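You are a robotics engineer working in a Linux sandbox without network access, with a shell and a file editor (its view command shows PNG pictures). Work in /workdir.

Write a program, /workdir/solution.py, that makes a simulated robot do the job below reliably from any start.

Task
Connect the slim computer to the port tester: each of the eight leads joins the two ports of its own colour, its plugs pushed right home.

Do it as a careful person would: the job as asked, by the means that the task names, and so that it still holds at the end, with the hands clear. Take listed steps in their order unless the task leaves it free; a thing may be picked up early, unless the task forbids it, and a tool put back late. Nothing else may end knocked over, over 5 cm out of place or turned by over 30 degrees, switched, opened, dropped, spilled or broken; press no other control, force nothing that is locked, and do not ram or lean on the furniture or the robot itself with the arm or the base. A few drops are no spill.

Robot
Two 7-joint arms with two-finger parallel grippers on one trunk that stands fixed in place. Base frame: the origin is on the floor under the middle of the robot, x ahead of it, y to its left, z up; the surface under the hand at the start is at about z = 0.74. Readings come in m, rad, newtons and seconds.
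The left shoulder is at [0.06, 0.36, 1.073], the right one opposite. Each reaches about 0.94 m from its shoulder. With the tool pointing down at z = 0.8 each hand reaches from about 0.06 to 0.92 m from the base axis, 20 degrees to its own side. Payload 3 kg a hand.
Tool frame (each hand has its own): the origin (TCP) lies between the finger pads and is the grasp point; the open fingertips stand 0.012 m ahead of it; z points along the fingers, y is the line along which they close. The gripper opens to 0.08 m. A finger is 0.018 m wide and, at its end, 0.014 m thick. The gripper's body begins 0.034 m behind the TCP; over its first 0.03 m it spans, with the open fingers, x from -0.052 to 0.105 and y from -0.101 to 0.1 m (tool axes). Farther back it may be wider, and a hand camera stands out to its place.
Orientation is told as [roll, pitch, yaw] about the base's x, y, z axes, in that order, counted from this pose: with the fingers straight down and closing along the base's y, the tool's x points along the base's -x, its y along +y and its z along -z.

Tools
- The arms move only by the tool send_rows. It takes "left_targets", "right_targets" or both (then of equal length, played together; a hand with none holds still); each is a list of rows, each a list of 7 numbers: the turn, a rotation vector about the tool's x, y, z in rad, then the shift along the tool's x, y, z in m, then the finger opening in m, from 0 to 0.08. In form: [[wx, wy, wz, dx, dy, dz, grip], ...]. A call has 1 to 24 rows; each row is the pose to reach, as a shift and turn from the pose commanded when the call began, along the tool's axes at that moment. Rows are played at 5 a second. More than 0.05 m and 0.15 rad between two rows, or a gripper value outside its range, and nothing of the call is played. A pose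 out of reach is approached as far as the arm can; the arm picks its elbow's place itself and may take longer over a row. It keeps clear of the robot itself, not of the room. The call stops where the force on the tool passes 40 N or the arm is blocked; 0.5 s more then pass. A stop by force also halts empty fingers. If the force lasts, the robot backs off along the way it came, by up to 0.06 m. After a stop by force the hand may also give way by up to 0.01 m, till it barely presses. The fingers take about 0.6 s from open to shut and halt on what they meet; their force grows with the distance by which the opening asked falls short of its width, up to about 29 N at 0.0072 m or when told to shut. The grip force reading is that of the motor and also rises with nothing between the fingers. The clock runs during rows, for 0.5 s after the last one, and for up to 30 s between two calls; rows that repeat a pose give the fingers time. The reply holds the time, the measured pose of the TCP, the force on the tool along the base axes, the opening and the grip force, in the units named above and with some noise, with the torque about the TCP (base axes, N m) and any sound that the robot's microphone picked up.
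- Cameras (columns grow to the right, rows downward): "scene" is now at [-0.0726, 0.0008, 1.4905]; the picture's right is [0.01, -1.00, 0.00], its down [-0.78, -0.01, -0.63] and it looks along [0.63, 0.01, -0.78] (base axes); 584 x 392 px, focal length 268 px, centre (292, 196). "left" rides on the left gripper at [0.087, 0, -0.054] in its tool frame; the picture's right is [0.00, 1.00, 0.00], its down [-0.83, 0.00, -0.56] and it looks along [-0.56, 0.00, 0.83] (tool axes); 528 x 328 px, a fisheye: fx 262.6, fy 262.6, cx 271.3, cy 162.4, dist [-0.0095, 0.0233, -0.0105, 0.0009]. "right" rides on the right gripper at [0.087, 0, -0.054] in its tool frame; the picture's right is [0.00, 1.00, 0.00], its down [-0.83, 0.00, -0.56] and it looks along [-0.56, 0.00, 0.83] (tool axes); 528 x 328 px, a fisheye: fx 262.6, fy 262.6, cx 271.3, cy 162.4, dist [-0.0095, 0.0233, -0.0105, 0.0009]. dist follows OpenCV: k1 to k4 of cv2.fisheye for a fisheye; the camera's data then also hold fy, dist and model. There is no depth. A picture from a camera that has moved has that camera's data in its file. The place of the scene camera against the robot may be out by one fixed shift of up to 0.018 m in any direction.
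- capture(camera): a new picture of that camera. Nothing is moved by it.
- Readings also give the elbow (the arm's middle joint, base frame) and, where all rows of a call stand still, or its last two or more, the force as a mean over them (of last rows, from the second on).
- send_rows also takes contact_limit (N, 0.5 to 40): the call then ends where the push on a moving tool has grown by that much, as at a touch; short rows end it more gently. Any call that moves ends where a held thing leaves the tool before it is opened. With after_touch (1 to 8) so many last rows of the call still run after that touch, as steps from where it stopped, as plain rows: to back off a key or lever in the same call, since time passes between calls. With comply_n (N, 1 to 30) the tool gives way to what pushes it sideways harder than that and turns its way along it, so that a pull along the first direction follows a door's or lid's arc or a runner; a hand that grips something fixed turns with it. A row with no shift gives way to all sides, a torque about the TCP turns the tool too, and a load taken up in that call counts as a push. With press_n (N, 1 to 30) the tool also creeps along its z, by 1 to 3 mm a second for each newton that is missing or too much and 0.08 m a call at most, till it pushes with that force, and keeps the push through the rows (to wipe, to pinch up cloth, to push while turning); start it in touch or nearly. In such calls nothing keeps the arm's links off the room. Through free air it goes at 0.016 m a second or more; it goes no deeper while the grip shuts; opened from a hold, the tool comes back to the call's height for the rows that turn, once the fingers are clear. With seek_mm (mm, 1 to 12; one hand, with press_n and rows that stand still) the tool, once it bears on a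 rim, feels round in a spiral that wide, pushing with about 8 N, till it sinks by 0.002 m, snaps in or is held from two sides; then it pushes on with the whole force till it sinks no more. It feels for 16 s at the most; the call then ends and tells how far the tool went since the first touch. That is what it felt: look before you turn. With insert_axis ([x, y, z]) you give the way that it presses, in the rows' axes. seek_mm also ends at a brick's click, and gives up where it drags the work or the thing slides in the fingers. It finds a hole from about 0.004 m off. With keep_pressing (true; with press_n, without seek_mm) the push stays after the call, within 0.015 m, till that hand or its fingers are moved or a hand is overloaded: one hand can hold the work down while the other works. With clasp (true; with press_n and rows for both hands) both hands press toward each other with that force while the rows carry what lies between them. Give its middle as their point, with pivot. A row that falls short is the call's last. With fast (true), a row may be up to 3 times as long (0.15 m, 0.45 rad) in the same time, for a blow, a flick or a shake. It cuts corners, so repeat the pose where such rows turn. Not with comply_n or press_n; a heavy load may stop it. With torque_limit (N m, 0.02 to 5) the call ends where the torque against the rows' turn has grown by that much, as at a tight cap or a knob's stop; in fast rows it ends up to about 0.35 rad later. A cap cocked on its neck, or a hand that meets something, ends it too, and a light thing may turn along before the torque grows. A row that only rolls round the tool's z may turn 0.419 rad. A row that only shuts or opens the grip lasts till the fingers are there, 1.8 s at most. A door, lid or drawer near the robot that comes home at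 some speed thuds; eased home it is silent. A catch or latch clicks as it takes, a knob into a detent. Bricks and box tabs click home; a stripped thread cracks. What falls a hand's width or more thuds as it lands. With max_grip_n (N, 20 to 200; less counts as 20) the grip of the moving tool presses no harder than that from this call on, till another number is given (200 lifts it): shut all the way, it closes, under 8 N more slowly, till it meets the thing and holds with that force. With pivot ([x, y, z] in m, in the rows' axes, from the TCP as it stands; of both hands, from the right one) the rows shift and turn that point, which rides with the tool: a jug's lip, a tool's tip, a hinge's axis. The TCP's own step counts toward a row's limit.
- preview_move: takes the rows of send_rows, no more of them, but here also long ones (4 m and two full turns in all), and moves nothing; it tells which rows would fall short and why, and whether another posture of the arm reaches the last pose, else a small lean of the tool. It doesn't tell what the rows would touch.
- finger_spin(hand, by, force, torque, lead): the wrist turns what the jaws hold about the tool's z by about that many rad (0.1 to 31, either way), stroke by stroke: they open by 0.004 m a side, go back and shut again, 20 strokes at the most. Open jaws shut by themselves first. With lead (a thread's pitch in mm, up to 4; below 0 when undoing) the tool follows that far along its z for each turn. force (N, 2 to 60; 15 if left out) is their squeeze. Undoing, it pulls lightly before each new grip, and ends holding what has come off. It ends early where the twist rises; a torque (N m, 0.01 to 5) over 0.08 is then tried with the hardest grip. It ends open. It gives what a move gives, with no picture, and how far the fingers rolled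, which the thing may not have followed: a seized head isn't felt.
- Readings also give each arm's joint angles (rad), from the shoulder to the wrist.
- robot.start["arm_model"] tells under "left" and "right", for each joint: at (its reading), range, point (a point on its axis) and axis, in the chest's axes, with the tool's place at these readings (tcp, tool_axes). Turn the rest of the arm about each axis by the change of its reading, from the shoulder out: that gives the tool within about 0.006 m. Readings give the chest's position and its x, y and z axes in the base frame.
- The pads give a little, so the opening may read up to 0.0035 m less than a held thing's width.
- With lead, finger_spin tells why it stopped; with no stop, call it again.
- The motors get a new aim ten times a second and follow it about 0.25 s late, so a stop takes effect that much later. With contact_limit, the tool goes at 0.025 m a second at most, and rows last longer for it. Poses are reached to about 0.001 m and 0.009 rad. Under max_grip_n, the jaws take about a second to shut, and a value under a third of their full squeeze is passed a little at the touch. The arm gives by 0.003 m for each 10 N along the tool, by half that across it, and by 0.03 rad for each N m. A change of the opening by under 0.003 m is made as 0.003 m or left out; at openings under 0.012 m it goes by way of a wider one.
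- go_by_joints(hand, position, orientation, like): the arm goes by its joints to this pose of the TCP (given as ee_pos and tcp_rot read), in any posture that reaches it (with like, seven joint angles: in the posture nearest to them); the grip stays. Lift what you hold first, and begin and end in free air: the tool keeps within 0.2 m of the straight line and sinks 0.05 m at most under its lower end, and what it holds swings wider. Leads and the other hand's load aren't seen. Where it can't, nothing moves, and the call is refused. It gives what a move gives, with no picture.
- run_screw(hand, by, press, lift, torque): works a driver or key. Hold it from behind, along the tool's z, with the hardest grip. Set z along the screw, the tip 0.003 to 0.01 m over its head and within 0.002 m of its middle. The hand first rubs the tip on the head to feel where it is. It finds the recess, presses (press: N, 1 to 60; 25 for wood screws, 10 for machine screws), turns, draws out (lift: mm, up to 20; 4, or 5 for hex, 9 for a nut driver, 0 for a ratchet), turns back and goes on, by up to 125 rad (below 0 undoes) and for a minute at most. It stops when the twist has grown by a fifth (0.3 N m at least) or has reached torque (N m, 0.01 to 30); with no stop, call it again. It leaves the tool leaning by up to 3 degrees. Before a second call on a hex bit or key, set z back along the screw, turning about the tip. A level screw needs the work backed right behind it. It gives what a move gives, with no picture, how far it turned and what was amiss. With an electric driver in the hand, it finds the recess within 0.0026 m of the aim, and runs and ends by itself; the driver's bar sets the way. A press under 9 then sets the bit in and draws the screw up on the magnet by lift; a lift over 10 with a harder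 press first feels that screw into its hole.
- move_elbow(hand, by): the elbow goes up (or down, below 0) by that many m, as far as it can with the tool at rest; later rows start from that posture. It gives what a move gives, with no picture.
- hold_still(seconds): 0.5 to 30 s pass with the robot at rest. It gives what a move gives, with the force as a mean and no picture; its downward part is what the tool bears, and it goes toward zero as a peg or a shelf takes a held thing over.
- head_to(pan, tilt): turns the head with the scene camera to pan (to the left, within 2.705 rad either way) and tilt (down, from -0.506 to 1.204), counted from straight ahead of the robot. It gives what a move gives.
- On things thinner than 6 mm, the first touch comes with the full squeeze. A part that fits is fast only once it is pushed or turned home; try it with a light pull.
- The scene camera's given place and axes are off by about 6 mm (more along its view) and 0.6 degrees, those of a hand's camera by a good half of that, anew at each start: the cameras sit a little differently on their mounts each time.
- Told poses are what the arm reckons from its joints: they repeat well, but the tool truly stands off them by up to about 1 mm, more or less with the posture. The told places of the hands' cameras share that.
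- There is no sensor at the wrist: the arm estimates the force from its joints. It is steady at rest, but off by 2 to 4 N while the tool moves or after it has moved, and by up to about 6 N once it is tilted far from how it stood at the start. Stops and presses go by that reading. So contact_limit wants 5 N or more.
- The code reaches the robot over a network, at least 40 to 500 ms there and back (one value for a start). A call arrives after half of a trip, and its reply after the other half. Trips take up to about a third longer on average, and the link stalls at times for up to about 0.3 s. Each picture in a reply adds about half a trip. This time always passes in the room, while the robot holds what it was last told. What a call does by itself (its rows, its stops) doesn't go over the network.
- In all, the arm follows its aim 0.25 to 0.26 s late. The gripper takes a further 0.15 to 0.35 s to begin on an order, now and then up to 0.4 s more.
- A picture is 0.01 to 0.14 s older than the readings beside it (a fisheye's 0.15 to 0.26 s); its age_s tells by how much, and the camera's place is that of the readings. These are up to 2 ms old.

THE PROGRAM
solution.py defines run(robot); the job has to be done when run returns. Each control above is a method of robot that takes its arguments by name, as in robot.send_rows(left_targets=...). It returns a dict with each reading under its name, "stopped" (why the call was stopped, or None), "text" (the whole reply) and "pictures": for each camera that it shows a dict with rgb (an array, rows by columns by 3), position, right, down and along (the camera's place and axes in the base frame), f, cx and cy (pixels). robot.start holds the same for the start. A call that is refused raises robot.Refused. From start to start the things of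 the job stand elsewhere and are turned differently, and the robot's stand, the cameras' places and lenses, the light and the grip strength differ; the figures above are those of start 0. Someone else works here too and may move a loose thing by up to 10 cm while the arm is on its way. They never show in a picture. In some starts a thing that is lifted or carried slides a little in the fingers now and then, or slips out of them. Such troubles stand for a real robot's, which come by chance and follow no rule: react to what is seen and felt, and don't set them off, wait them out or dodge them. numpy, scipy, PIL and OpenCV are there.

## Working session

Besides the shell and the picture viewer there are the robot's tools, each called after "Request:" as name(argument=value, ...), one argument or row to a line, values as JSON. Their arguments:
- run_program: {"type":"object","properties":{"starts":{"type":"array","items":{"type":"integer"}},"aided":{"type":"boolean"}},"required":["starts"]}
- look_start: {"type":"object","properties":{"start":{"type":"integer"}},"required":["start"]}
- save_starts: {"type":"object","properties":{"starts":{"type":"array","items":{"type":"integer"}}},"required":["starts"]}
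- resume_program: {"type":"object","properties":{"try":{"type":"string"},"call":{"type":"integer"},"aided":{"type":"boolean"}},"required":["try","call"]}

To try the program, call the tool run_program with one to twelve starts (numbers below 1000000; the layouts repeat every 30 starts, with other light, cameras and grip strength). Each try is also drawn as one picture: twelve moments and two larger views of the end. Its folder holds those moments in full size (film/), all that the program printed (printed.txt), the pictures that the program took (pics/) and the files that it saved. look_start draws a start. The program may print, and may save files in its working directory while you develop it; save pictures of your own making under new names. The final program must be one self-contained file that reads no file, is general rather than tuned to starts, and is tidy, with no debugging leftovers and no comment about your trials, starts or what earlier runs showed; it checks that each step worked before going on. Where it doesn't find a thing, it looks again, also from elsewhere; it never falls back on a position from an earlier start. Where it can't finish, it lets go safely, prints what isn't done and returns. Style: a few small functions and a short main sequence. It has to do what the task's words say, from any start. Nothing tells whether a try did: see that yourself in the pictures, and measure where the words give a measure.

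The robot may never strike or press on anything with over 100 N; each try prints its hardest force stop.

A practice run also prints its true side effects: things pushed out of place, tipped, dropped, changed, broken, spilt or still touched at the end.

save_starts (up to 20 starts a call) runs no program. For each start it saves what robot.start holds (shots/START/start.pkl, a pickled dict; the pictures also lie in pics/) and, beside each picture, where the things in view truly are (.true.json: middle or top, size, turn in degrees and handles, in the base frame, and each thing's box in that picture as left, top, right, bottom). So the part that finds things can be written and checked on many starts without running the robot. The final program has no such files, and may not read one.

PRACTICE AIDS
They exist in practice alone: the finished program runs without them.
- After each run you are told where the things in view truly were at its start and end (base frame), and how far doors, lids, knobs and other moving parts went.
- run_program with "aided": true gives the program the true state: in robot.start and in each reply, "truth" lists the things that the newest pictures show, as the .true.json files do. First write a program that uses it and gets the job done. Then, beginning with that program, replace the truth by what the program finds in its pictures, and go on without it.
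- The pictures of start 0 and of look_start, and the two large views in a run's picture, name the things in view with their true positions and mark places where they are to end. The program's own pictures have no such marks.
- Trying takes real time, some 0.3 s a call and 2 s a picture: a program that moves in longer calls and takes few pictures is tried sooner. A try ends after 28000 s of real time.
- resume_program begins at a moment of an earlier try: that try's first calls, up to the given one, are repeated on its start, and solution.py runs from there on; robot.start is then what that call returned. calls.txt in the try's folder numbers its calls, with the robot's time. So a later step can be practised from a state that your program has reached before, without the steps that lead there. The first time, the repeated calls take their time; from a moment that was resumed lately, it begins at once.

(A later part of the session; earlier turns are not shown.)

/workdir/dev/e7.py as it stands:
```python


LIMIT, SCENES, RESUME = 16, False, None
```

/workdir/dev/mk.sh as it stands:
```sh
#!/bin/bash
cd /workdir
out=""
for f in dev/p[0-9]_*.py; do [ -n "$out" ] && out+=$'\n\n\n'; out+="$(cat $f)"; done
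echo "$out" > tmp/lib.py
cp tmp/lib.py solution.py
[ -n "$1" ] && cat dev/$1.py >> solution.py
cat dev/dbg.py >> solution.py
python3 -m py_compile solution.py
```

```bash
cd /workdir; cat dev/p7_*.py dev/p8_*.py; cat dev/dbg.py
```

```text
# ---------------------------------------------------------------- handling a plug

Held = namedtuple("Held", "colour frame width square ready")


def seize(hand, plug, way):
    """Come down on a plug and shut the fingers; tell whether they hold it."""
    hand.grip = way.width + 0.006
    hand.go(hand.above(0.09), raised(way.frame, 0.075))
    if not hand.reach(raised(way.frame, 0.016)):
        return False
    hand.go(way.frame, step=0.003, rest=1, contact_limit=9)
    miss = between(way.frame, hand.tool)
    note("down", np.round(miss * 1000, 1), hand.force, hand.joints)  # dbg
    if np.linalg.norm(miss[:3]) > 0.0025:
        hand.look()  # dbg
        spread(hand)
        hand.look()  # dbg
        return False
    return shut_on(hand, plug, way)


def shut_on(hand, plug, way):
    """Shut the fingers and note how the plug sits in them."""
    kind, frame = KINDS[plug.colour], plug.frame
    if way.width == RELIEF_WIDTH:
        grip_relief(hand)
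        frame = frame @ pose(kind.body + FINGER_WIDE / 2 + 0.0005 + local(frame, hand.tool[:3, 3])[0])
    else:
        hand.set_grip(0)
    frame = np.linalg.inv(hand.tool) @ frame
    (x, _, z), (roll, pitch, _) = frame[:3, 3], angles(frame)
    square = -0.0018 < hand.width - way.width < 0.0008
    hand.held = Held(plug.colour, pose(x, 0, z, roll * (way.width == RELIEF_WIDTH and abs(roll) < 0.3), pitch), hand.width, square, square and way.direct)
    note("took", hand.side, plug.colour, hand.width, np.array([x, z, roll, pitch]), hand.force)  # dbg
    if not square: hand.look()  # dbg
    return holds(hand)


def grip_relief(hand):
    """Shut the fingers on a strain relief, right up against the plug's body, where it is thickest."""
    for _ in range(3):
        hand.set_grip(RELIEF_WIDTH + 0.003)
        hand.go(hand.aim @ pose(0.003), step=0.002, rest=1)
        hand.set_grip(0)
        note("   relief", hand.width)  # dbg
        if hand.width > RELIEF_WIDTH - 0.0005:
            break


def spread(hand):
    """Draw aside whatever the fingertips have come down on."""
    hand.go(raised(hand.tool, -0.002))
    hand.set_grip(hand.width + 0.04)


def holds(hand):
    return hand.held is not None and hand.width > 0.0045 and abs(hand.width - hand.held.width) < 0.0015


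def carrying(hand, frame):
    """The hand's pose that puts the held plug at a frame."""
    return frame @ np.linalg.inv(hand.held.frame)


def let_go(hand):
    hand.set_grip(np.clip(hand.width + 0.006, 0.012, OPEN))
    hand.held = None
    hand.go(raised(hand.aim, 0.02), step=0.008)


def put_down(hand, spot):
    """Carry the held plug low over the table, first away from the boxes, and lay it down."""
    kind = KINDS[hand.held.colour]
    at = carrying(hand, pose(*spot[:2, 3], TABLE + (kind.height if hand.held.square else kind.width) / 2 + 0.0005, yaw=heading(spot)))
    over = raised(at, 0.055)
    clear = pose(min(over[0, 3], hand.aim[0, 3]), hand.aim[1, 3], over[2, 3], pitch=angles(hand.aim)[1], yaw=heading(hand.aim))
    hand.go(clear, over, raised(at, 0.015), step=0.02)
    hand.go(at, step=0.004, contact_limit=8)
    hand.lies[hand.held.colour] = spot
    note("put", hand.numbers(at), np.round(between(at, hand.tool) * 1000, 1), hand.width)  # dbg


def rake(hand, way):
    hand.grip = 0.006
    hand.go(hand.above(0.11), raised(way.frame, 0.1))
    if hand.reach(raised(way.frame, 0.02)):
        hand.go(way.frame, step=0.004, rest=1, contact_limit=12)
        note("rake down", np.round(between(way.frame, hand.tool) * 1000, 1), hand.force, round(apart(way.frame, way.end), 3))  # dbg
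        hand.look()  # dbg
        hand.go(raised(way.end, max(hand.tool[2, 3] - way.end[2, 3] - 0.002, 0)), step=0.008, contact_limit=20)
        hand.look()  # dbg
    hand.go(raised(hand.aim, 0.015), step=0.005)


def tug(hand, way):
    hand.grip = 0.018
    if hand.go(hand.above(0.11), raised(way.frame, 0.09), raised(way.frame, 0.02), step=0.03):
        hand.go(way.frame, step=0.003, rest=1, contact_limit=9)
        hand.set_grip(0)
        note("tug", hand.width, np.round(between(way.frame, hand.tool) * 1000, 1), hand.numbers(way.frame), hand.numbers(way.end))  # dbg
        hand.look()  # dbg
        if hand.width > 0.0015:
            hand.go(raised(hand.aim, 0.012), way.end, step=0.005, contact_limit=8)
        hand.look()  # dbg


def regrip(hand):
    """The other hand takes the held plug by its nose, which squares it, turns it flat if it is on edge and gives it back."""
    helper, colour = hand.other, hand.held.colour
    kind, meeting = KINDS[colour], hand.middle() @ pose(-0.17, hand.out * 0.12, 0.13, pitch=-0.75, yaw=-hand.out * np.pi / 2)
    overlap = min(-np.linalg.inv(hand.held.frame)[0, 3] - FINGER_WIDE / 2 - 0.006, 0.014)
    nose = pose(FINGER_TIP - overlap, pitch=np.pi / 2) @ pose(yaw=hand.out * np.pi / 2)
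    helper.grip = 0.032
    if not (hand.go(hand.above(0.12), carrying(hand, meeting), step=0.025, rest=2) and holds(hand)):
        return False
    meeting = hand.tool @ hand.held.frame
    if helper.go(meeting @ pose(0.07) @ nose, step=0.03) and helper.reach(meeting @ nose):
        helper.set_grip(0)
        note("regrip", helper.width, hand.width, np.round(between(meeting @ nose, helper.tool) * 1000, 1), helper.force, helper.joints, hand.joints)  # dbg
        helper.look()  # dbg
        if helper.width > kind.height - 0.003:
            hand.set_grip(0.032)
            hand.held = None
            helper.go(helper.aim, rest=2)
            turn = hand.out * np.pi / 2 * (not kind.round and helper.width > (kind.width + kind.height) / 2 - 0.0007)
            helper.go(*(helper.aim @ pose(yaw=yaw) for yaw in np.linspace(0, turn, 14)), rest=2)
            plug = Plug(colour, helper.tool @ np.linalg.inv(nose @ pose(yaw=turn)), 1)
            by_relief = has_wide_neighbour(hand, colour)
            back = kind.body + FINGER_WIDE / 2 + 0.002 if by_relief else max(kind.body - 0.005, overlap + FINGER_WIDE / 2 + 0.006)
            way = Way("insert", 0, plug.frame @ pose(-back, 0, FINGER_TIP - 0.005), RELIEF_WIDTH if by_relief else kind.width, direct=True)
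            hand.reach(way.frame)
            note("regrip2", helper.width, turn, helper.joints)  # dbg
            hand.look()  # dbg
            shut_on(hand, plug, way)
        helper.set_grip(0.032)
    helper.go(helper.aim @ pose(z=0.07), step=0.015)
    park(helper)
    return holds(hand) and hand.held.ready and gather([hand])


def gather(hands):
    """Carry the held plugs together to where they wait in front of their boxes."""
    waits = {hand: carrying(hand, hand.middle() @ pose(-0.13, hand.out * 0.22, 0.09, yaw=hand.out * 0.6)) for hand in hands}
    return move({hand: [pose(*0.2 * (wait - hand.aim)[:2, 3]) @ hand.above(0.09), wait] for hand, wait in waits.items()}, step=0.025)


def check_grip(hand, view):
    """Allow for what the held plug has moved in the fingers; tell whether it is fit to be inserted."""
    held = hand.held
    higher, roll, ragged = front_edge(view, Plug(held.colour, hand.tool @ held.frame, 1))
    note("   edge", round(higher * 1000, 1), round(roll, 3), round(ragged * 1000, 2))  # dbg
    flat, doubt = not KINDS[held.colour].round, 0.01 if hand.width < 0.007 else 0.025
    higher, roll = higher - np.clip(higher, -0.0007, 0.0007), roll - np.clip(roll, -doubt, doubt)
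    hand.held = held._replace(frame=held.frame @ pose(z=higher, roll=flat * roll))
    return not flat or ragged < 0.00025


def push(hand, home):
    """Push the held plug straight in, step by step, and wiggle it if it jams; tell how far it is past home."""
    axis, idle, rim = hand.box[:3, 0], hand.force, 0.002 - KINDS[hand.held.colour].tip
    ahead = depth = (hand.aim - home)[:3, 3] @ axis
    jams = 0
    for _ in range(20):
        force, gain = (idle - hand.force) @ axis, (hand.tool - home)[:3, 3] @ axis - depth
        depth, jams = depth + gain, jams + 1 if force > 16.5 and gain < 0.0005 else 0
        note("   push", np.round(ahead * 1000, 1), np.round((hand.tool - home)[:3, 3] @ hand.box[:3, :3] * 1000, 1), np.round(hand.force @ hand.box[:3, :3], 1), hand.width, jams)  # dbg
        if depth > 0.0035 or jams == 3 or force > (12 if "snap" in hand.heard else 11 if depth < rim else 30):
            break
        if jams:
            hand.go(*(pose(*hand.box[:3, 1:3] @ (np.cos(t), 1.5 * np.sin(t)) * 0.0012) @ hand.aim for t in np.arange(9) * np.pi / 4), hand.aim)
        step = np.clip((20 - force) / 2800, 0, 0.002)
        ahead += step
        if not hand.go(raised(pose(*ahead * axis) @ home, SAG * max(force + 1400 * step, 0)), rest=1):
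            break
    return depth


def feel_way_in(hand):
    """Try the port's middle and then round it; tell whether the plug snapped home."""
    colour, hand.heard = hand.held.colour, ""
    for offset in ((0, 0), (0, 0.0015), (0, -0.0015), (0.0015, 0), (-0.0015, 0)):
        port = hand.port(colour) @ pose(0, *offset)
        if not hand.reach(carrying(hand, port @ pose(-KINDS[colour].tip - 0.002))) or not holds(hand):
            break
        depth = push(hand, carrying(hand, port))
        hand.go(hand.tool, rest=1)
        note("pushed", hand.side, colour, offset, round(depth * 1000, 1), hand.heard)  # dbg
        if "snap" in hand.heard or depth > 0:
            break
        hand.look()  # dbg
    return "snap" in hand.heard


def plug_in(hand):
    """Put the held plug into its port, let go of it and park; if it will not snap home, go back to wait."""
    colour = hand.held.colour
    tip = KINDS[colour].tip
    hover = raised(carrying(hand, hand.port(colour) @ pose(-0.025)), 0.065)
    if hand.go(hover, step=0.03, rest=2) and holds(hand):
        view = hand.look()
        if follow_box(hand, view) and check_grip(hand, view):
            hand.go(carrying(hand, hand.port(colour) @ pose(-tip - 0.008)), step=0.015)
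            if feel_way_in(hand):
                hand.set_grip(max(hand.width + 0.0031, 0.016 if hand.width < 0.007 else 0.012))
                hand.held = None
                hand.home.add(colour)
                hand.go(raised(hand.aim, 0.024), step=0.004)
                note("   off", hand.force)  # dbg
                park(hand)
                return True
            hand.go(carrying(hand, hand.port(colour) @ pose(-tip - 0.012)), step=0.005)
    gather([hand])
    return False
# ---------------------------------------------------------------- the job

End = namedtuple("End", "hand plug way")


def loose_plugs(hands, plan, plugs, colour):
    """Each hand's loose plug of a lead. One that isn't seen is taken to be where its cable goes out of sight."""
    free = [hand for hand in hands if colour not in hand.home]
    seen = sorted([plug for plug in plugs if plug.colour == colour][:len(free)], key=lambda plug: -plug.frame[1, 3])
    if len(seen) < len(free) and seen and local(hands[0].middle(), seen[0].frame[:3, 3])[1] < 0:
        free.reverse()
    found = dict(zip(free, seen))
    for hand in free:
        if hand not in found:
            points, along = trace(plan, colour, hand.other.lead_end(colour))
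            found[hand] = Plug(colour, pose(*points[along.argmax()], yaw=heading(hand.box) + hand.out * np.pi / 2) @ pose(0.04), 0)
        hand.lies[colour] = found[hand].frame
    return found


def loose_ends(hands, plan, plugs):
    """The loose plugs that a hand can get at, each with the best way."""
    for colour in COLOURS:
        found = loose_plugs(hands, plan, plugs, colour)
        cramped = len(found) == 2 and apart(*(plug.frame for plug in found.values())) < 0.42
        for hand, plug in found.items():
            ways = [*grasps(hand, plan, plug), *rakes(hand, plan, plug)] if plug.score else []
            way = cheapest(hand, plug, [*ways, *tugs(hand, plan, plug)], cramped)
            note("  end", colour, hand.side, round(plug.score, 2), np.round([*local(hand.middle(), plug.frame[:3, 3])[:2], heading(plug.frame)], 3), *((way.deed, round(way.cost, 2)) if way else ["NO WAY"]))  # dbg
            if way:
                yield End(hand, plug, way)


def job_cost(job, ends):
    """First a lead that is half in, then whatever frees a plug from the boxes, then the easy and near leads."""
    hand, plug, way = job[0]
    ahead, aside, _ = local(hand.middle(), [end.plug.frame[:3, 3] for end in job]).T
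    cost = max(end.way.cost + 4 * max(1.1 - end.plug.score, 0) for end in job) - 4 * abs(aside).mean() - 3 * ahead.max()
    cost -= 8 * (plug.colour in hand.other.home) + 4 * beside_box(hand, plug) + 1.2 * (ahead.max() > -0.145)
    if way.deed != "insert":
        return cost - 5 * (ahead.max() > -0.125)
    return cost + 0.7 * any(end.plug.colour != plug.colour and local(hand.middle(), end.plug.frame[:3, 3])[0] > -0.145
                            and end.hand.out * local(end.hand.port(plug.colour), end.plug.frame[:3, 3])[1] < 0.07 for end in ends)


def next_job(hands, plan, plugs):
    """The ends to take next: all the loose ends of one lead, or one end that has to be freed first."""
    ends = list(loose_ends(hands, plan, plugs))
    jobs = [[end] for end in ends if end.way.deed != "insert"]
    for colour in COLOURS:
        ready = [end for end in ends if end.plug.colour == colour and end.way.deed == "insert"]
        if ready and len(ready) == sum(colour not in hand.home for hand in hands):
            jobs.append(sorted(ready, key=lambda end: -end.way.cost))
    return min(jobs, key=lambda job: job_cost(job, ends), default=None)


def take_up(end, plan):
    """Look closely at a plug and lift it, or draw it into the open; tell whether it is held to be inserted."""
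    hand, plug, way = end
    note("JOB", hand.side, plug.colour, way.deed, round(way.cost, 2))  # dbg
    if way.deed != "tug":
        plug, near = examine(hand, plug)
        way = plug and cheapest(hand, plug, [*grasps(hand, near, plug), *rakes(hand, plan, plug)], way.deed != "insert")
        note("WAY", way and (way.deed, round(way.cost, 2), way.width, np.round(between(level(plug.frame), way.frame)[[0, 2, 4]], 4)))  # dbg
    hand.tries.update((end.plug.colour, deed) for deed in ([way.deed] if way else ["insert", "move", "rake"]))
    if way and way.deed in ("rake", "tug"):
        (rake if way.deed == "rake" else tug)(hand, way)
    elif way and seize(hand, plug, way):
        return hand.go(raised(hand.aim, 0.03), step=0.008) and holds(hand) and way.deed == "insert"
    return False


def lay_aside(hand, plan):
    if holds(hand):
        put_down(hand, free_spot(hand, plan, hand.held.colour))
    let_go(hand)
    park(hand)


def do_job(job, plan):
    """Take the ends and plug them in; one that will not go in is gripped anew with the help of the other hand."""
    hands = [end.hand for end in job]
    park(hands[0].other)
    taken = all(take_up(end, plan) for end in job) and gather(hands)
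    if taken:
        hands = [hand for hand in hands if not (holds(hand) and hand.held.ready and plug_in(hand))]
    for hand in hands:
        helped = taken and not hand.other.held
        if not (helped and any(holds(hand) and regrip(hand) and plug_in(hand) for _ in range(2))):
            lay_aside(hand, plan)


def find_boxes(hands):
    park(*hands)
    for hand in hands:
        looks = [pose(x, hand.out * y, TABLE + 0.26) for x, y in ((0.55, 0.16), (0.62, 0.1), (0.48, 0.22), (0.66, 0.2))]
        found = any(study_box(hand, look) for look in looks)
        park(hand)
        if not found:
            return False
    return True


def run(robot):
    hands = left, right = Hand(robot, "left"), Hand(robot, "right")
    left.other, right.other = right, left
    if not resumed(hands) and not find_boxes(hands):
        return
    for _ in range(LIMIT):
        plan, plugs = survey(hands)
        job = next_job(hands, plan, plugs)
        if job is None:
            break
        do_job(job, plan)
        checkpoint(hands)  # dbg
    park(*hands)
    for hand in hands:
        missing = [colour for colour in COLOURS if colour not in hand.home]
        if missing:
            print(f"Not plugged in on the {hand.side}:", ", ".join(missing))


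# ---- development wrapper
import pickle as _pk, time as _tm, traceback as _tb
np.set_printoptions(precision=4, suppress=True, linewidth=170)
_LOG = open("log.txt", "w")
_PICS = {}
_STATE = {"calls": 0, "t": 0.0, "last": {}}
_print = print
def note(*a):
    _print(f"[{_STATE['calls']} t={_STATE['t']:.0f} p{len(_PICS)}]", *a, file=_LOG, flush=True)
class _Spy:
    def __init__(s, r): s._r = r; s.start = r.start; s.Refused = r.Refused; _STATE["last"] = r.start
    def __getattr__(s, name):
        f = getattr(s._r, name)
        def call(**kw):
            rep = f(**kw); _STATE["calls"] += 1
            if name == "capture":
                c = kw["camera"]; p = dict(rep["pictures"][c]); l = _STATE["last"]
                if c != "scene": p.update(tcp=l[c + "_ee_pos"], rot=l[c + "_tcp_rot"], w=l[c + "_width"])
                p["truth"] = rep.get("truth"); p["side"] = c
                _PICS[f"{len(_PICS)}"] = p
            elif "time" in rep and "left_ee_pos" in rep:
                _STATE["t"] = rep["time"]; _STATE["last"] = rep
                odd = [l for l in rep["text"].split("\n") if l and not l.startswith(("left_", "right_", "time", "chest", "head", "truth", "left j", "right j", "stops so"))]
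                if odd: note("   reply:", " | ".join(odd)[:400])
            return rep
        return call
_run = run
def run(robot):
    try: _run(_Spy(robot))
    except Exception: _print(_tb.format_exc()[-1500:])
    finally: _pk.dump(_PICS, open("pics.pkl", "wb"))
print = note
def dump_plan(plan, plugs):
    im = np.uint8(np.clip(plan.rgb / plan.sum, 0, 255)).copy()
    tints = np.array([k.tint for k in KINDS.values()]); tints[0] = (0, 1.4, 1.4)
    im2 = np.uint8(np.clip(plan.like @ tints * 170, 0, 255))
    im = np.ascontiguousarray(im[::-1, ::-1]); im2 = np.ascontiguousarray(im2[::-1, ::-1])
    for p in plugs:
        kd = KINDS[p.colour]
        uv = np.array(im.shape[1::-1]) - 1 - plan.cells(place(p.frame, [(0, kd.width / 2, 0), (-kd.body, kd.width / 2, 0), (-kd.body, -kd.width / 2, 0), (0, -kd.width / 2, 0), (kd.tip, 0, 0)]))
        cv2.polylines(im2, [np.int32(uv * 8)], True, (255, 255, 255), 1, cv2.LINE_AA, 3)
        cv2.putText(im2, f"{p.colour[:3]}{p.score:.2f}", tuple(np.int32(uv[0] + (-20, -12))), 0, .4, (255, 255, 255), 1)
    tag = "s" if plan.step > 0.0009 else "e"
    cv2.imwrite(f"{tag}{len(_PICS):03d}.jpg", np.hstack([im, im2])[..., ::-1], [1, 92])
def snap_scene(hand):
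    if SCENES: hand.robot.capture(camera="scene")
def checkpoint(hands):
    note("CHECKPOINT", _STATE["calls"], [(h.mount.round(6).tolist(), h.numbers(h.box).round(6).tolist(), h.order, sorted(h.home)) for h in hands])
def resumed(hands):
    if not RESUME: return False
    for h, (m, b, o, home) in zip(hands, RESUME):
        h.mount, h.box, h.order, h.home = np.array(m), pose(*b), o, set(home)
    return True
```

```bash
cd /workdir; mkdir -p old/v5; cp dev/p[0-9]_*.py old/v5/; printf '\n\nLIMIT, SCENES, RESUME = 22, False, None\n' > dev/e7.py; dev/mk.sh e7; cat dev/jobs.py; cat dev/plans.py; cat dev/sheet.py; cat dev/res.sh; ls runs | tail -8
```

```text
import sys,re
# one line per job
for run in sys.argv[1:]:
    print('==',run); cur=''
    for l in open(f'/workdir/runs/{run}/log.txt'):
        m=re.match(r'\[(\d+) t=\d+ p(\d+)\] (.*)',l)
        if not m: continue
        c,p,t=m.groups(); t=re.sub(r' +',' ',t).strip().replace('[ ','[').replace(' ]',']')
        if t.startswith('JOB'):
            if cur: print(cur)
            w=t.split(); cur=f'{c} p{p} {w[1][0].upper()}{w[2][:3]} {w[3]} {w[4]}:'
        elif t.startswith('fit'):
            w=t.split(); cur+=f' fit{w[2]}'; ro=float(re.findall(r'-?[\d.]+',t.split('[')[2])[0]); cur+=f' roll{ro:.1f}' if abs(ro)>.15 else ''
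            e=[float(x) for x in re.findall(r'-?[\d.]+',t[t.rindex('['):])]
            if max(e)>2.2: cur+=f' up{e}'
        elif t.startswith('WAY'):
            m=re.match(r"WAY \('(\w+)', (?:np.float64\()?([-\d.]+)\)?, ([\d.]+), array\(\[(.*)\]",t)
            if m:
                v=[float(x) for x in m[4].split(',')]; cur+=f' {m[1]}({m[2]} b{-v[0]*1000:.0f}'+(f' p{v[2]:.2f}' if abs(v[2])>.01 else '')+')'
            elif 'rake' in t: cur+=' rake'
            else: cur+=' NOWAY'
        elif t.startswith('down') or t.startswith('rake down'):
            z=float(re.findall(r'-?[\d.]+',t)[2]); cur+=f' dn{z}' if abs(z)>1 else ''
            if t.startswith('rake'): cur+=' len'+t.split()[-1]
        elif t.startswith('took'): cur+=f' w{float(t.split()[3])*1000:.1f}'
        elif t.startswith('pushed'):
            w=t.replace(', ',',').split(); cur+=f' {"OK" if "snap" in t else "x"}{w[4]}'
        elif t.startswith('push '):
            if t.endswith(' 1') and not cur.endswith('~'): cur+=' ~'
        elif t.startswith('put'): cur+=' put'
        elif t.startswith('relief'): cur+=f' r{float(t.split()[1])*1000:.1f}'
        elif t.startswith('edge'): cur+=' e'+'/'.join(t.split()[1:3])+('!' if float(t.split()[3])>.25 else '')
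        elif t.startswith(('regrip','tug')): cur+=' '+' '.join(t.split()[:2])
        elif t.startswith('reply'):
            if 'heard: snap' not in t or '|' in t: cur+=' <'+re.sub(r'the commanded pose.*','',t[7:]).replace('heard: ','')[:70]+'>'
        elif t.startswith('box'):
            v=[float(x) for x in re.findall(r'-?[\d.]+',t[t.index('['):t.index(']')])]
            if max(map(abs,v[:3]))>1.5 or abs(v[5])>15 or int(t.split()[2])<90: cur+=f' BOX{t.split()[1][0]}{t.split()[2]}{[v[0],v[1],v[2],v[5]]}'
        elif t.startswith('end') :
            if 'NO WAY' in t: cur+=' noway:'+t.split()[2][0].upper()+t.split()[1][:3]
        elif t.startswith(('CHECK','joints')): pass
        elif t.startswith('off'):
            v=[abs(float(x)) for x in re.findall(r'-?[\d.]+',t)]; cur+=' '+t if max(v)>4 else ''
        else:
            if cur: print(cur); cur=''
            print('  ',c,t[:150])
    if cur: print(cur)
import sys,cv2,numpy as np,glob
d=f'runs/{sys.argv[1]}'; kind=sys.argv[2]; f=float(sys.argv[3]); n=int(sys.argv[4]); keys=sys.argv[5:]
half = kind.endswith('h'); kind=kind[0]
fs=[f'{d}/{kind}{int(k):03d}.jpg' for k in keys] or sorted(glob.glob(f'{d}/{kind}[0-9]*.jpg'))
ims=[]
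for p in fs:
    im=cv2.imread(p)
    if half: im=im[:,:im.shape[1]//2]
    im=cv2.resize(im,None,fx=f,fy=f,interpolation=cv2.INTER_AREA if f<1 else cv2.INTER_CUBIC); cv2.putText(im,p.split('/')[-1][:-4],(5,20),0,.6,(0,255,255),2); ims.append(im)
h=max(i.shape[0] for i in ims); w=max(i.shape[1] for i in ims)
ims=[cv2.copyMakeBorder(i,0,h-i.shape[0],0,w-i.shape[1],0) for i in ims]
while len(ims)%n: ims.append(ims[0]*0)
cv2.imwrite('tmp/a.png',np.vstack([np.hstack(ims[i:i+n]) for i in range(0,len(ims),n)]))
import sys,pickle,cv2,numpy as np
P=pickle.load(open(f'runs/{sys.argv[1]}/pics.pkl','rb'))
f=float(sys.argv[2]); n=int(sys.argv[3]); keys=sys.argv[4:] or list(P)
ims=[]
for k in keys:
    im=P[k]['rgb']
    im=im[::-1,::-1] if P[k].get('model') else im[40:368,28:556]
    im=cv2.resize(im,None,fx=f,fy=f,interpolation=cv2.INTER_CUBIC); cv2.putText(im,k,(30,25),0,0.7,(255,255,0),2); ims.append(im)
while len(ims)%n: ims.append(ims[0]*0)
cv2.imwrite('tmp/a.png',np.vstack([np.hstack(ims[i:i+n]) for i in range(0,len(ims),n)])[...,::-1])
#!/bin/bash
# res.sh RUN CALL LIMIT : build for resuming at a checkpoint
cd /workdir
R=$(grep "CHECKPOINT $2 " runs/$1/log.txt | sed "s/.*CHECKPOINT $2 //")
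[ -z "$R" ] && { echo no such checkpoint; exit 1; }
printf "\n\nLIMIT, SCENES, RESUME = $3, False, %s\n" "$R" > dev/e9.py
dev/mk.sh e9
022_start60
023_start60
024_start90
024_start96
025_start90
026_start90
027_start90
028_start90
```

Request:
run_program(
  starts=[91,93],
)

```text
start 91: the program ran to its end; ended at 1488 s after 843 calls; force stops 1, the hardest at 40 N; side effects: none; picture: runs/029_start91/film.png
truly, at the start (base frame, m): black test lead middle [0.495, 0.061, 0.743]; black test plug middle [0.48, 0.363, 0.746], turned 1.0 degrees; black test plug middle [0.505, -0.241, 0.746], turned -176.0 degrees; red test lead middle [0.56, 0.169, 0.742]; red test plug middle [0.548, 0.471, 0.745], turned 2.0 degrees; red test plug middle [0.572, -0.134, 0.745], turned -178.0 degrees; blue test lead middle [0.672, 0.026, 0.742]; blue test plug middle [0.667, 0.328, 0.744], turned 1.0 degrees; blue test plug middle [0.677, -0.277, 0.744], turned -179.0 degrees; white test lead middle [0.515, 0.132, 0.745]; white test plug middle [0.498, 0.432, 0.744], turned 1.0 degrees; white test plug middle [0.594, -0.151, 0.751], turned -151.0 degrees; yellow test lead middle [0.604, -0.022, 0.742]; yellow test plug middle [0.602, 0.282, 0.746], turned 0.0 degrees; yellow test plug middle [0.605, -0.326, 0.746], turned -180.0 degrees; green test lead middle [0.737, 0.115, 0.742]
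truly, at the end (base frame, m): black test lead middle [0.601, 0.084, 0.76]; black test plug middle [0.699, 0.281, 0.782], turned -72.0 degrees; black test plug middle [0.759, -0.005, 0.782], turned -90.0 degrees; red test lead middle [0.606, 0.058, 0.758]; red test plug middle [0.709, 0.253, 0.782], turned -75.0 degrees; red test plug middle [0.759, -0.065, 0.782], turned -89.0 degrees; blue test lead middle [0.648, 0.04, 0.758]; blue test plug middle [0.717, 0.224, 0.782], turned -74.0 degrees; blue test plug middle [0.759, 0.025, 0.782], turned -88.0 degrees; white test lead middle [0.604, 0.034, 0.756]; white test plug middle [0.725, 0.196, 0.782], turned -74.0 degrees; white test plug middle [0.76, -0.125, 0.782], turned -90.0 degrees; yellow test lead middle [0.628, 0.014, 0.755]; yellow test plug middle [0.737, 0.168, 0.782], turned -74.0 degrees; yellow test plug middle [0.762, -0.035, 0.782], turned -90.0 degrees; green test lead middle [0.644, 0.02, 0.759]

start 93: the program ran to its end; ended at 1506 s after 928 calls; force stops 1, the hardest at 40 N; side effects: none; picture: runs/029_start93/film.png
truly, at the start (base frame, m): black test lead middle [0.474, -0.029, 0.743]; black test plug middle [0.495, 0.27, 0.746], turned -1.0 degrees; black test plug middle [0.485, -0.329, 0.746], turned -178.0 degrees; red test lead middle [0.577, -0.011, 0.742]; red test plug middle [0.581, 0.291, 0.745], turned -1.0 degrees; red test plug middle [0.573, -0.314, 0.745], turned 179.0 degrees; blue test lead middle [0.654, -0.047, 0.742]; blue test plug middle [0.66, 0.255, 0.744], turned -1.0 degrees; blue test plug middle [0.649, -0.35, 0.744], turned 179.0 degrees; white test lead middle [0.489, 0.009, 0.742]; white test plug middle [0.465, 0.31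, 0.744], turned 6.0 degrees; white test plug middle [0.514, -0.292, 0.744], turned -180.0 degrees; yellow test lead middle [0.693, -0.13, 0.742]; yellow test plug middle [0.729, 0.172, 0.746], turned -7.0 degrees; yellow test plug middle [0.657, -0.431, 0.746], turned 173.0 degrees; green test lead middle [0.749, -0.051, 0.742]
truly, at the end (base frame, m): black test lead middle [0.605, 0.055, 0.76]; black test plug middle [0.759, 0.225, 0.782], turned -91.0 degrees; black test plug middle [0.721, -0.097, 0.786], turned -88.0 degrees; red test lead middle [0.629, -0.006, 0.76]; red test plug middle [0.76, 0.195, 0.782], turned -90.0 degrees; red test plug middle [0.725, -0.157, 0.786], turned -87.0 degrees; blue test lead middle [0.642, -0.007, 0.759]; blue test plug middle [0.759, 0.166, 0.782], turned -91.0 degrees; blue test plug middle [0.72, -0.068, 0.786], turned -84.0 degrees; white test lead middle [0.612, -0.034, 0.764]; white test plug middle [0.759, 0.135, 0.782], turned -90.0 degrees; white test plug middle [0.728, -0.217, 0.786], turned -87.0 degrees; yellow test lead middle [0.653, -0.043, 0.757]; yellow test plug middle [0.762, 0.105, 0.782], turned -91.0 degrees; yellow test plug middle [0.726, -0.127, 0.786], turned -86.0 degrees; green test lead middle [0.698, -0.075, 0.753]
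```

```bash
cd /workdir; python3 dev/jobs.py 029_start91 029_start93
```

```text
== 029_start91
   20 left 5.0 blaredbluwhiyelgrepinora [3.6 -2.2 -2.1 2.4 6.3 1.4] [0.7559 0.2105 0.7853 0.0042 0.0193 0.1441] 0.2 [1.0, 0.8, 0.9, 0.9, 1.0, 0.8, 0.9]
   39 right 4.4 blublayelredpinwhioragre [-1.5 1.1 -2.1 0.8 -1.6 -2.3] [0.7724 -0.0795 0.7815 0.0003 0.0064 -0.0005] 0.12 [1.0, 0.9, 1.0, 1.0, 1.0, 1.0, 0.8
 noway:Lgre
47 p20 Lblu rake 3.8: fit0.89 rake len0.062 noway:Lgre
68 p28 Rgre rake 3.8: fit0.82 rake len0.067 <stopped in row 7 (right hand): the force on the tool passed its limit > noway:Lgre
90 p36 Rgre rake 4.6: fit0.81 rake len0.047 noway:Lgre
112 p44 Rora insert 1.06: fit0.86 insert(1.06 b25) dn1.1 w8.8
121 p46 Lora insert 0.0: fit0.83 insert(0.0 b21) w8.7 e-1.0/0.055 OK1.5 e-1.2/-0.007 OK1.4 noway:Lgre
178 p54 Lblu insert 1.28: fit0.89 insert(0.09 b16) w15.1
187 p56 Rblu insert 0.0: fit0.91 insert(0.02 b23) w15.1 e-1.5/-0.007 OK1.0 e-0.6/-0.001 OK0.4 noway:Lgre
236 p64 Lyel insert 0.0: fit0.89 insert(0.0 b20) w14.3
245 p66 Ryel insert 0.0: fit0.89 insert(0.0 b20) w14.3 e-0.8/0.004 OK0.1 e-0.6/-0.003 ~ OK0.4 noway:Lgre
299 p74 Lpin insert 1.0: fit0.8 insert(1.0 b21) w8.7
308 p76 Rpin insert 0.0: fit0.78 insert(0.0 b21) w8.7 e-1.1/0.021 ~ OK0.9 e-0.1/0.059 ~ OK0.9 noway:Lgre
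364 p84 Lbla insert 1.0: fit0.89 insert(1.0 b25) w10.7
374 p86 Rbla insert 0.0: fit0.87 insert(0.0 b25) w10.9 e-0.8/0.03 OK3.6 e-0.1/0.051 OK0.2 BOXl143[1.7, 1.8, 0.1, -15.2] noway:Lgre
424 p94 Rwhi move 1.38: fit0.82 up[1.8, 2.7] move(1.38 b1) w15.0 <stopped in row 4 (right hand): the force on the tool changed by as muc> put
446 p100 Lgre move 1.4: fit0.82 move(1.4 b21 p0.34) w8.7 <thud | stopped in row 5 (left hand): the held thing left the tool; > put
468 p106 Lgre move 2.2: fit0.82 move(2.46 b1 p0.17) w8.7 <stopped in row 5 (left hand): the held thing left the tool; > put
489 p112 Lgre insert 0.26: fit0.83 insert(0.6 b28 p0.34) w8.8
499 p114 Rgre insert 0.0: fit0.82 insert(0.03 b17) w8.7 <stopped in row 10 (left hand): the held thing left the tool; > put BOXl134[-17.2, -24.6, -1.5, 137.0]
527 p120 Lgre insert 1.06: fit0.83 insert(1.06 b25 p0.34) w8.7
537 p122 Rgre insert 0.8: fit0.81 insert(0.8 b21) w8.7 <thud | stopped in row 6 (left hand): the held thing left the tool; > put
564 p128 Lgre rake 1.85: fit0.82 rake len0.067
585 p136 Lwhi insert 0.21: fit0.84 insert(0.21 b39) r5.8 w5.8
596 p138 Rwhi insert 0.0: fit0.86 insert(0.0 b23) w15.1 e-0.8/0.013 OK1.0 e1.7/0.001 OK0.2
648 p146 Rred insert 0.81: fit0.91 insert(0.81 b27) w19.2
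658 p148 Lred insert 0.4: fit0.91 insert(0.47 b39) r6.0 w6.0 BOXl81[0.3, -0.2, -0.4, -0.2] e-1.3/0.003 ~ OK0.7 regrip 0.0104 regrip2 0.0104 r6.0 w6.0 e-1.3/-0.004 OK1.1
733 p158 Lgre rake 1.6: fit0.82 rake len0.067 BOXl127[-0.6, 0.6, -3.1, -0.7]
754 p166 Rgre move 1.35: fit0.81 move(1.66 b1) w8.8 put
776 p172 Lgre insert 1.6: fit0.83 insert(1.6 b21) w8.8
786 p174 Rgre insert 1.6: fit0.82 insert(1.6 b21) w8.7 e-0.3/0.054 OK-0.1 e-0.3/0.078 ~ OK0.8
== 029_start93
   20 left 4.9 blaredbluwhiyelgrepinora [-2.5 -0.6 3.2 -3.6 0.8 4.] [0.7724 0.1208 0.7813 -0.0018 0.0065 -0.0055] 0.19 [1.0, 0.8, 0.9, 0.9, 1.0, 0.8, 0.8]
   39 right 4.7 blublayelredpinwhioragre [-1.6 1.2 4. 4.5 -2. -0.5] [0.7362 -0.1755 0.7859 0.0027 0.0328 0.0488] 0.25 [0.9, 0.9, 0.9, 0.9, 1.0, 0.9, 0.8]
47 p20 Rgre move 1.4: fit0.82 move(1.55 b6 p0.34) w8.4 <stopped in row 4 (right hand): the held thing left the tool; > put
69 p26 Rgre move 2.2: fit0.82 move(2.2 b21 p0.34) w8.7 put
90 p32 Lyel rake 1.94: fit0.88 rake len0.087
112 p40 Lgre rake 3.8: fit0.81 rake len0.107
133 p48 Lgre rake 4.6: fit0.82 rake len0.087 <stopped in row 8 (left hand): the force on the tool passed its limit a>
154 p56 Lgre rake 5.4: fit0.82 rake len0.072
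175 p64 Lgre move 1.55: fit0.82 move(1.48 b1 p0.17) w8.4 <stopped in row 6 (left hand): the held thing left the tool; > put
198 p70 Lyel insert 1.0: fit0.86 insert(1.0 b20) dn2.7
223 p78 Rora insert 1.0: fit0.82 insert(1.0 b21) w8.4
233 p80 Lora insert 0.0: fit0.83 insert(0.0 b21) w8.7 e0.6/-0.082 OK2.4 e-0.7/0.084 OK0.8
289 p88 Lpin insert 0.0: fit0.78 insert(0.0 b21) w8.7
298 p90 Rpin insert 0.0: fit0.78 insert(0.03 b21) w8.7 e0.5/0.1 OK0.8 e-0.3/-0.061 OK1.1
353 p98 Lyel insert 1.8: fit0.87 insert(1.8 b20) w14.1
362 p100 Ryel insert 0.0: fit0.87 insert(0.0 b20) w14.1 e1.0/0.006 ~ OK0.0 e0.4/0.007 OK0.4
416 p108 Rred insert 0.21: fit0.91 insert(0.53 b39) r5.4 r5.4 r5.4 w5.4
433 p110 Lred insert 0.0: fit0.91 insert(0.0 b23) w19.2 e-0.6/-0.003 OK1.0 e-0.5/-0.001 OK0.3
484 p118 Rblu insert 0.23: fit0.9 insert(0.22 b30 p0.17) w15.0
493 p120 Lblu insert 0.21: fit0.9 insert(0.21 b39) r5.4 r5.4 r10.5 w10.5 e-0.3/0.023 OK3.6 regrip 0.0084 regrip2 0.0084 r6.3 w6.3 BOXl76[0.0, -0.1, 0.2, -0.8] e-0.6/0.006 OK0.5 BOXr160[2.1, 2.7, 0.5, -18.2]
572 p131 Lgre insert 0.0: fit0.82 insert(0.0 b21) w8.7
581 p133 Rgre insert 0.0: fit0.82 insert(0.0 b21) w8.4 e1.7/0.105 x-12.8 x-12.3 x-12.5 x-12.2 x-12.6 e1.1/-0.065 OK3.9 regrip 0.0 e2.3/-0.166 x4.0 regrip 0.0 e-0.0/-0.079 x4.2 <stopped in row 3 (left hand): the force on the tool changed by as much> put BOXl79[0.5, -0.0, -0.8, -3.7] BOXr160[1.1, -1.2, 0.1, 20.7]
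718 p150 Lgre insert 0.8: fit0.8 insert(0.8 b21) w8.4 e-1.0/0.147 OK1.2 BOXl87[0.9, -0.5, -0.6, 0.0]
754 p157 Lwhi insert 0.21: fit0.84 insert(0.21 b39) r5.4 r5.4 r5.4 w5.4
771 p159 Rwhi insert 0.0: fit0.85 roll0.2 insert(0.0 b23) w15.0 BOXl73[-0.6, 0.1, 0.5, -2.2] e-0.5/-0.035 OK0.5 e0.4/0.0 OK0.2
822 p167 Lbla insert 0.21: fit0.88 insert(0.21 b41) r6.0 w6.0
833 p169 Rbla insert 0.0: fit0.86 insert(0.0 b25) w10.5 BOXl56[0.4, -0.4, 0.9, 0.9] e1.3/0.101 OK1.2 regrip 0.0111 regrip2 0.0111 r6.0 w6.0 BOXl60[0.1, -0.5, 0.7, -2.1] regrip 0.0111 regrip2 0.0111 r6.0 w6.0 BOXl78[0.1, -0.3, 0.7, 2.9] e-0.7/0.113 OK0.0 BOXl84[0.0, 0.2, -0.3, -1.6]
```

View /workdir/runs/029_start91/film.png

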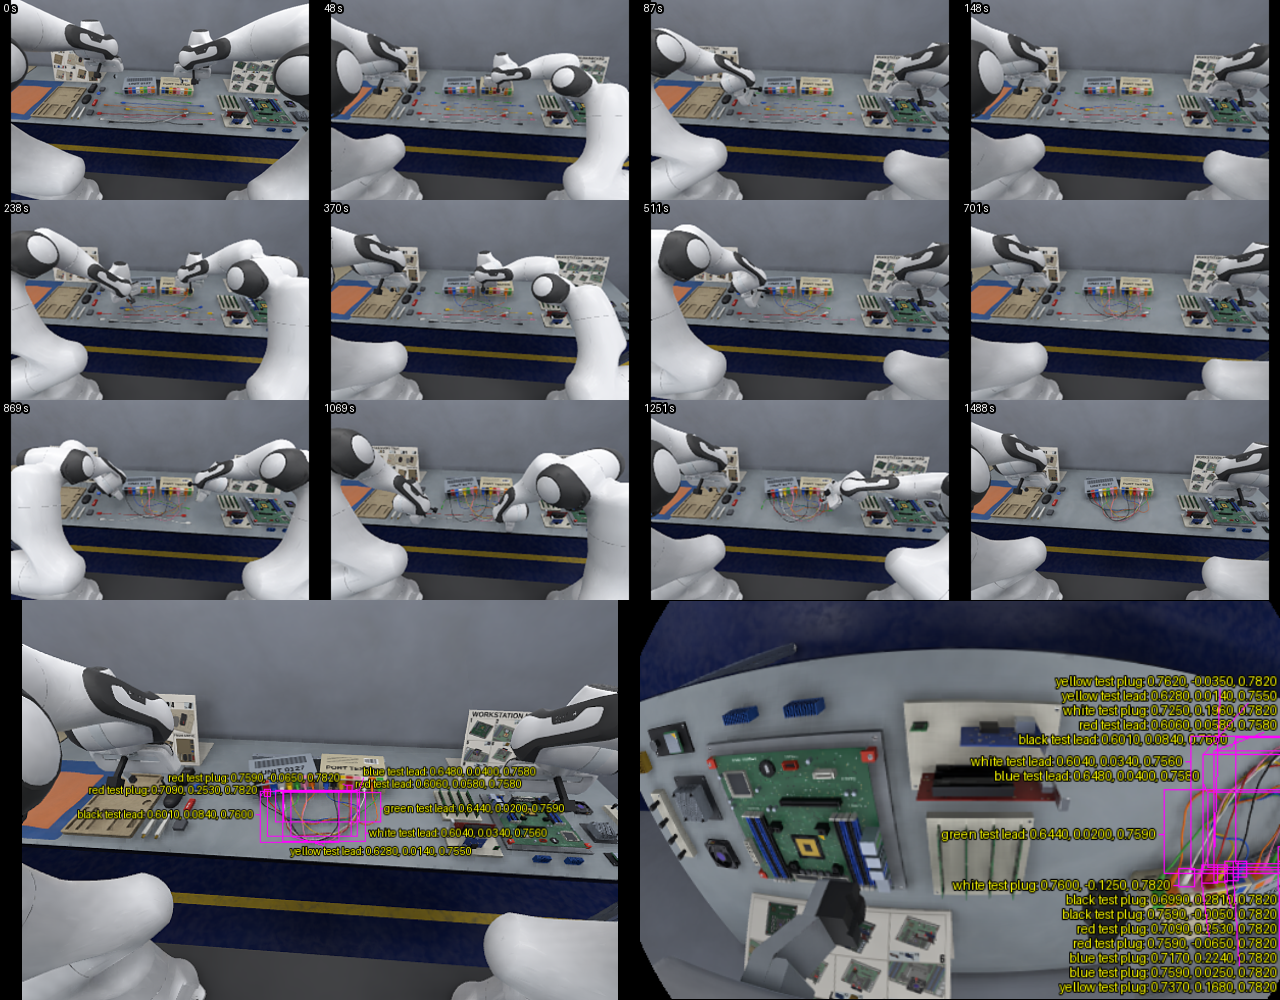

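View /workdir/runs/029_start93/film.png

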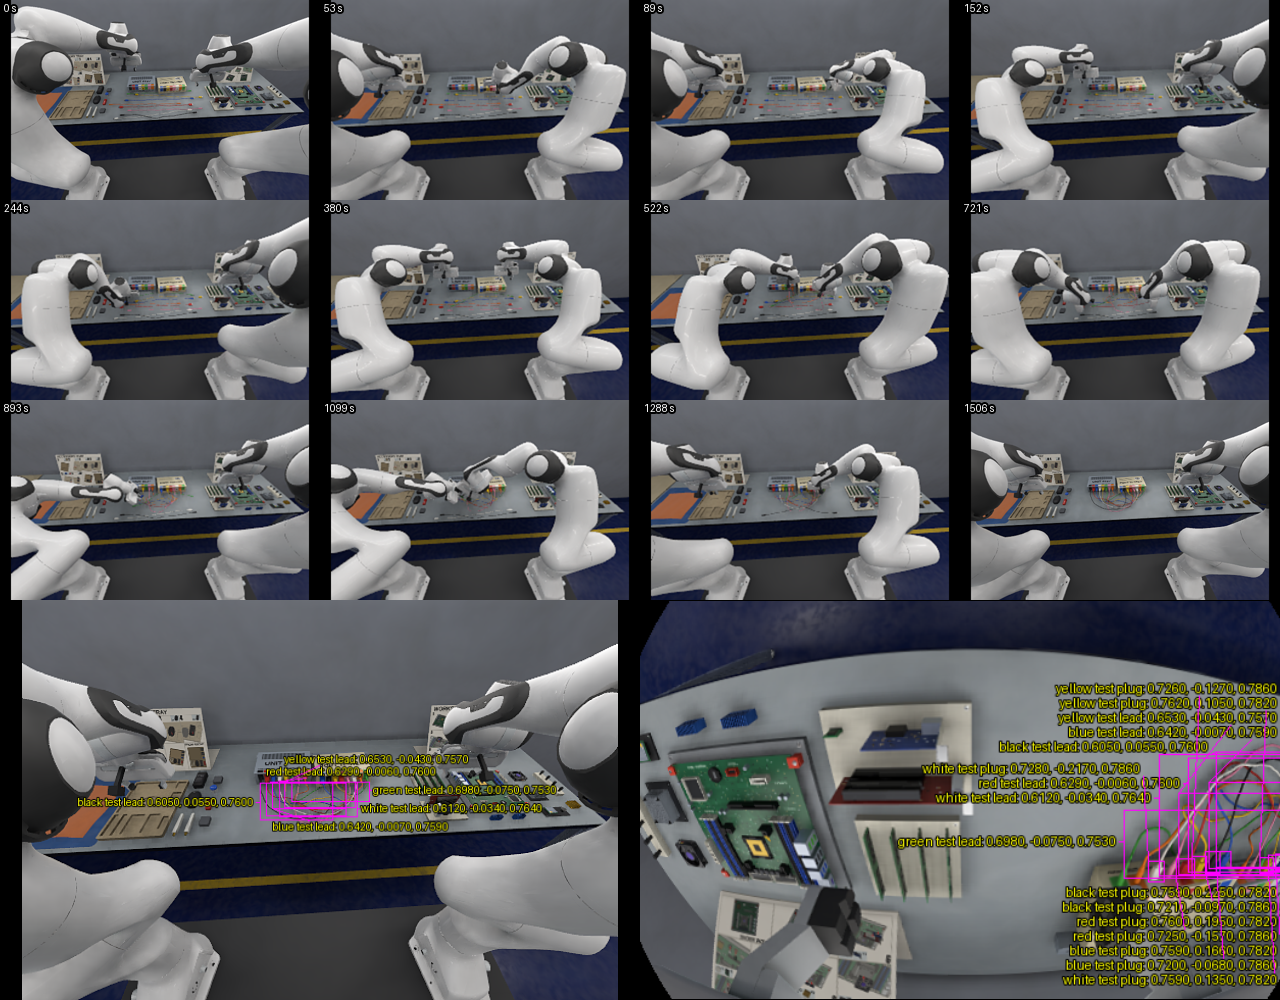

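```bash
cd /workdir; ls runs/029_start91/ | head -80 | tr '\n' ' '; python3 dev/plans.py 029_start91 sh 0.62 3 20 36 44 94 100 106 112 120 128 136 158 166 172
```

```text
calls.txt e022.jpg e030.jpg e038.jpg e046.jpg e048.jpg e056.jpg e058.jpg e066.jpg e068.jpg e076.jpg e078.jpg e086.jpg e088.jpg e096.jpg e102.jpg e108.jpg e114.jpg e116.jpg e122.jpg e124.jpg e130.jpg e138.jpg e140.jpg e148.jpg e150.jpg e160.jpg e168.jpg e174.jpg e176.jpg film film.png log.txt pics pics.pkl printed.txt s020.jpg s028.jpg s036.jpg s044.jpg s054.jpg s064.jpg s074.jpg s084.jpg s094.jpg s100.jpg s106.jpg s112.jpg s120.jpg s128.jpg s136.jpg s146.jpg s158.jpg s166.jpg s172.jpg s182.jpg solution.py 
```

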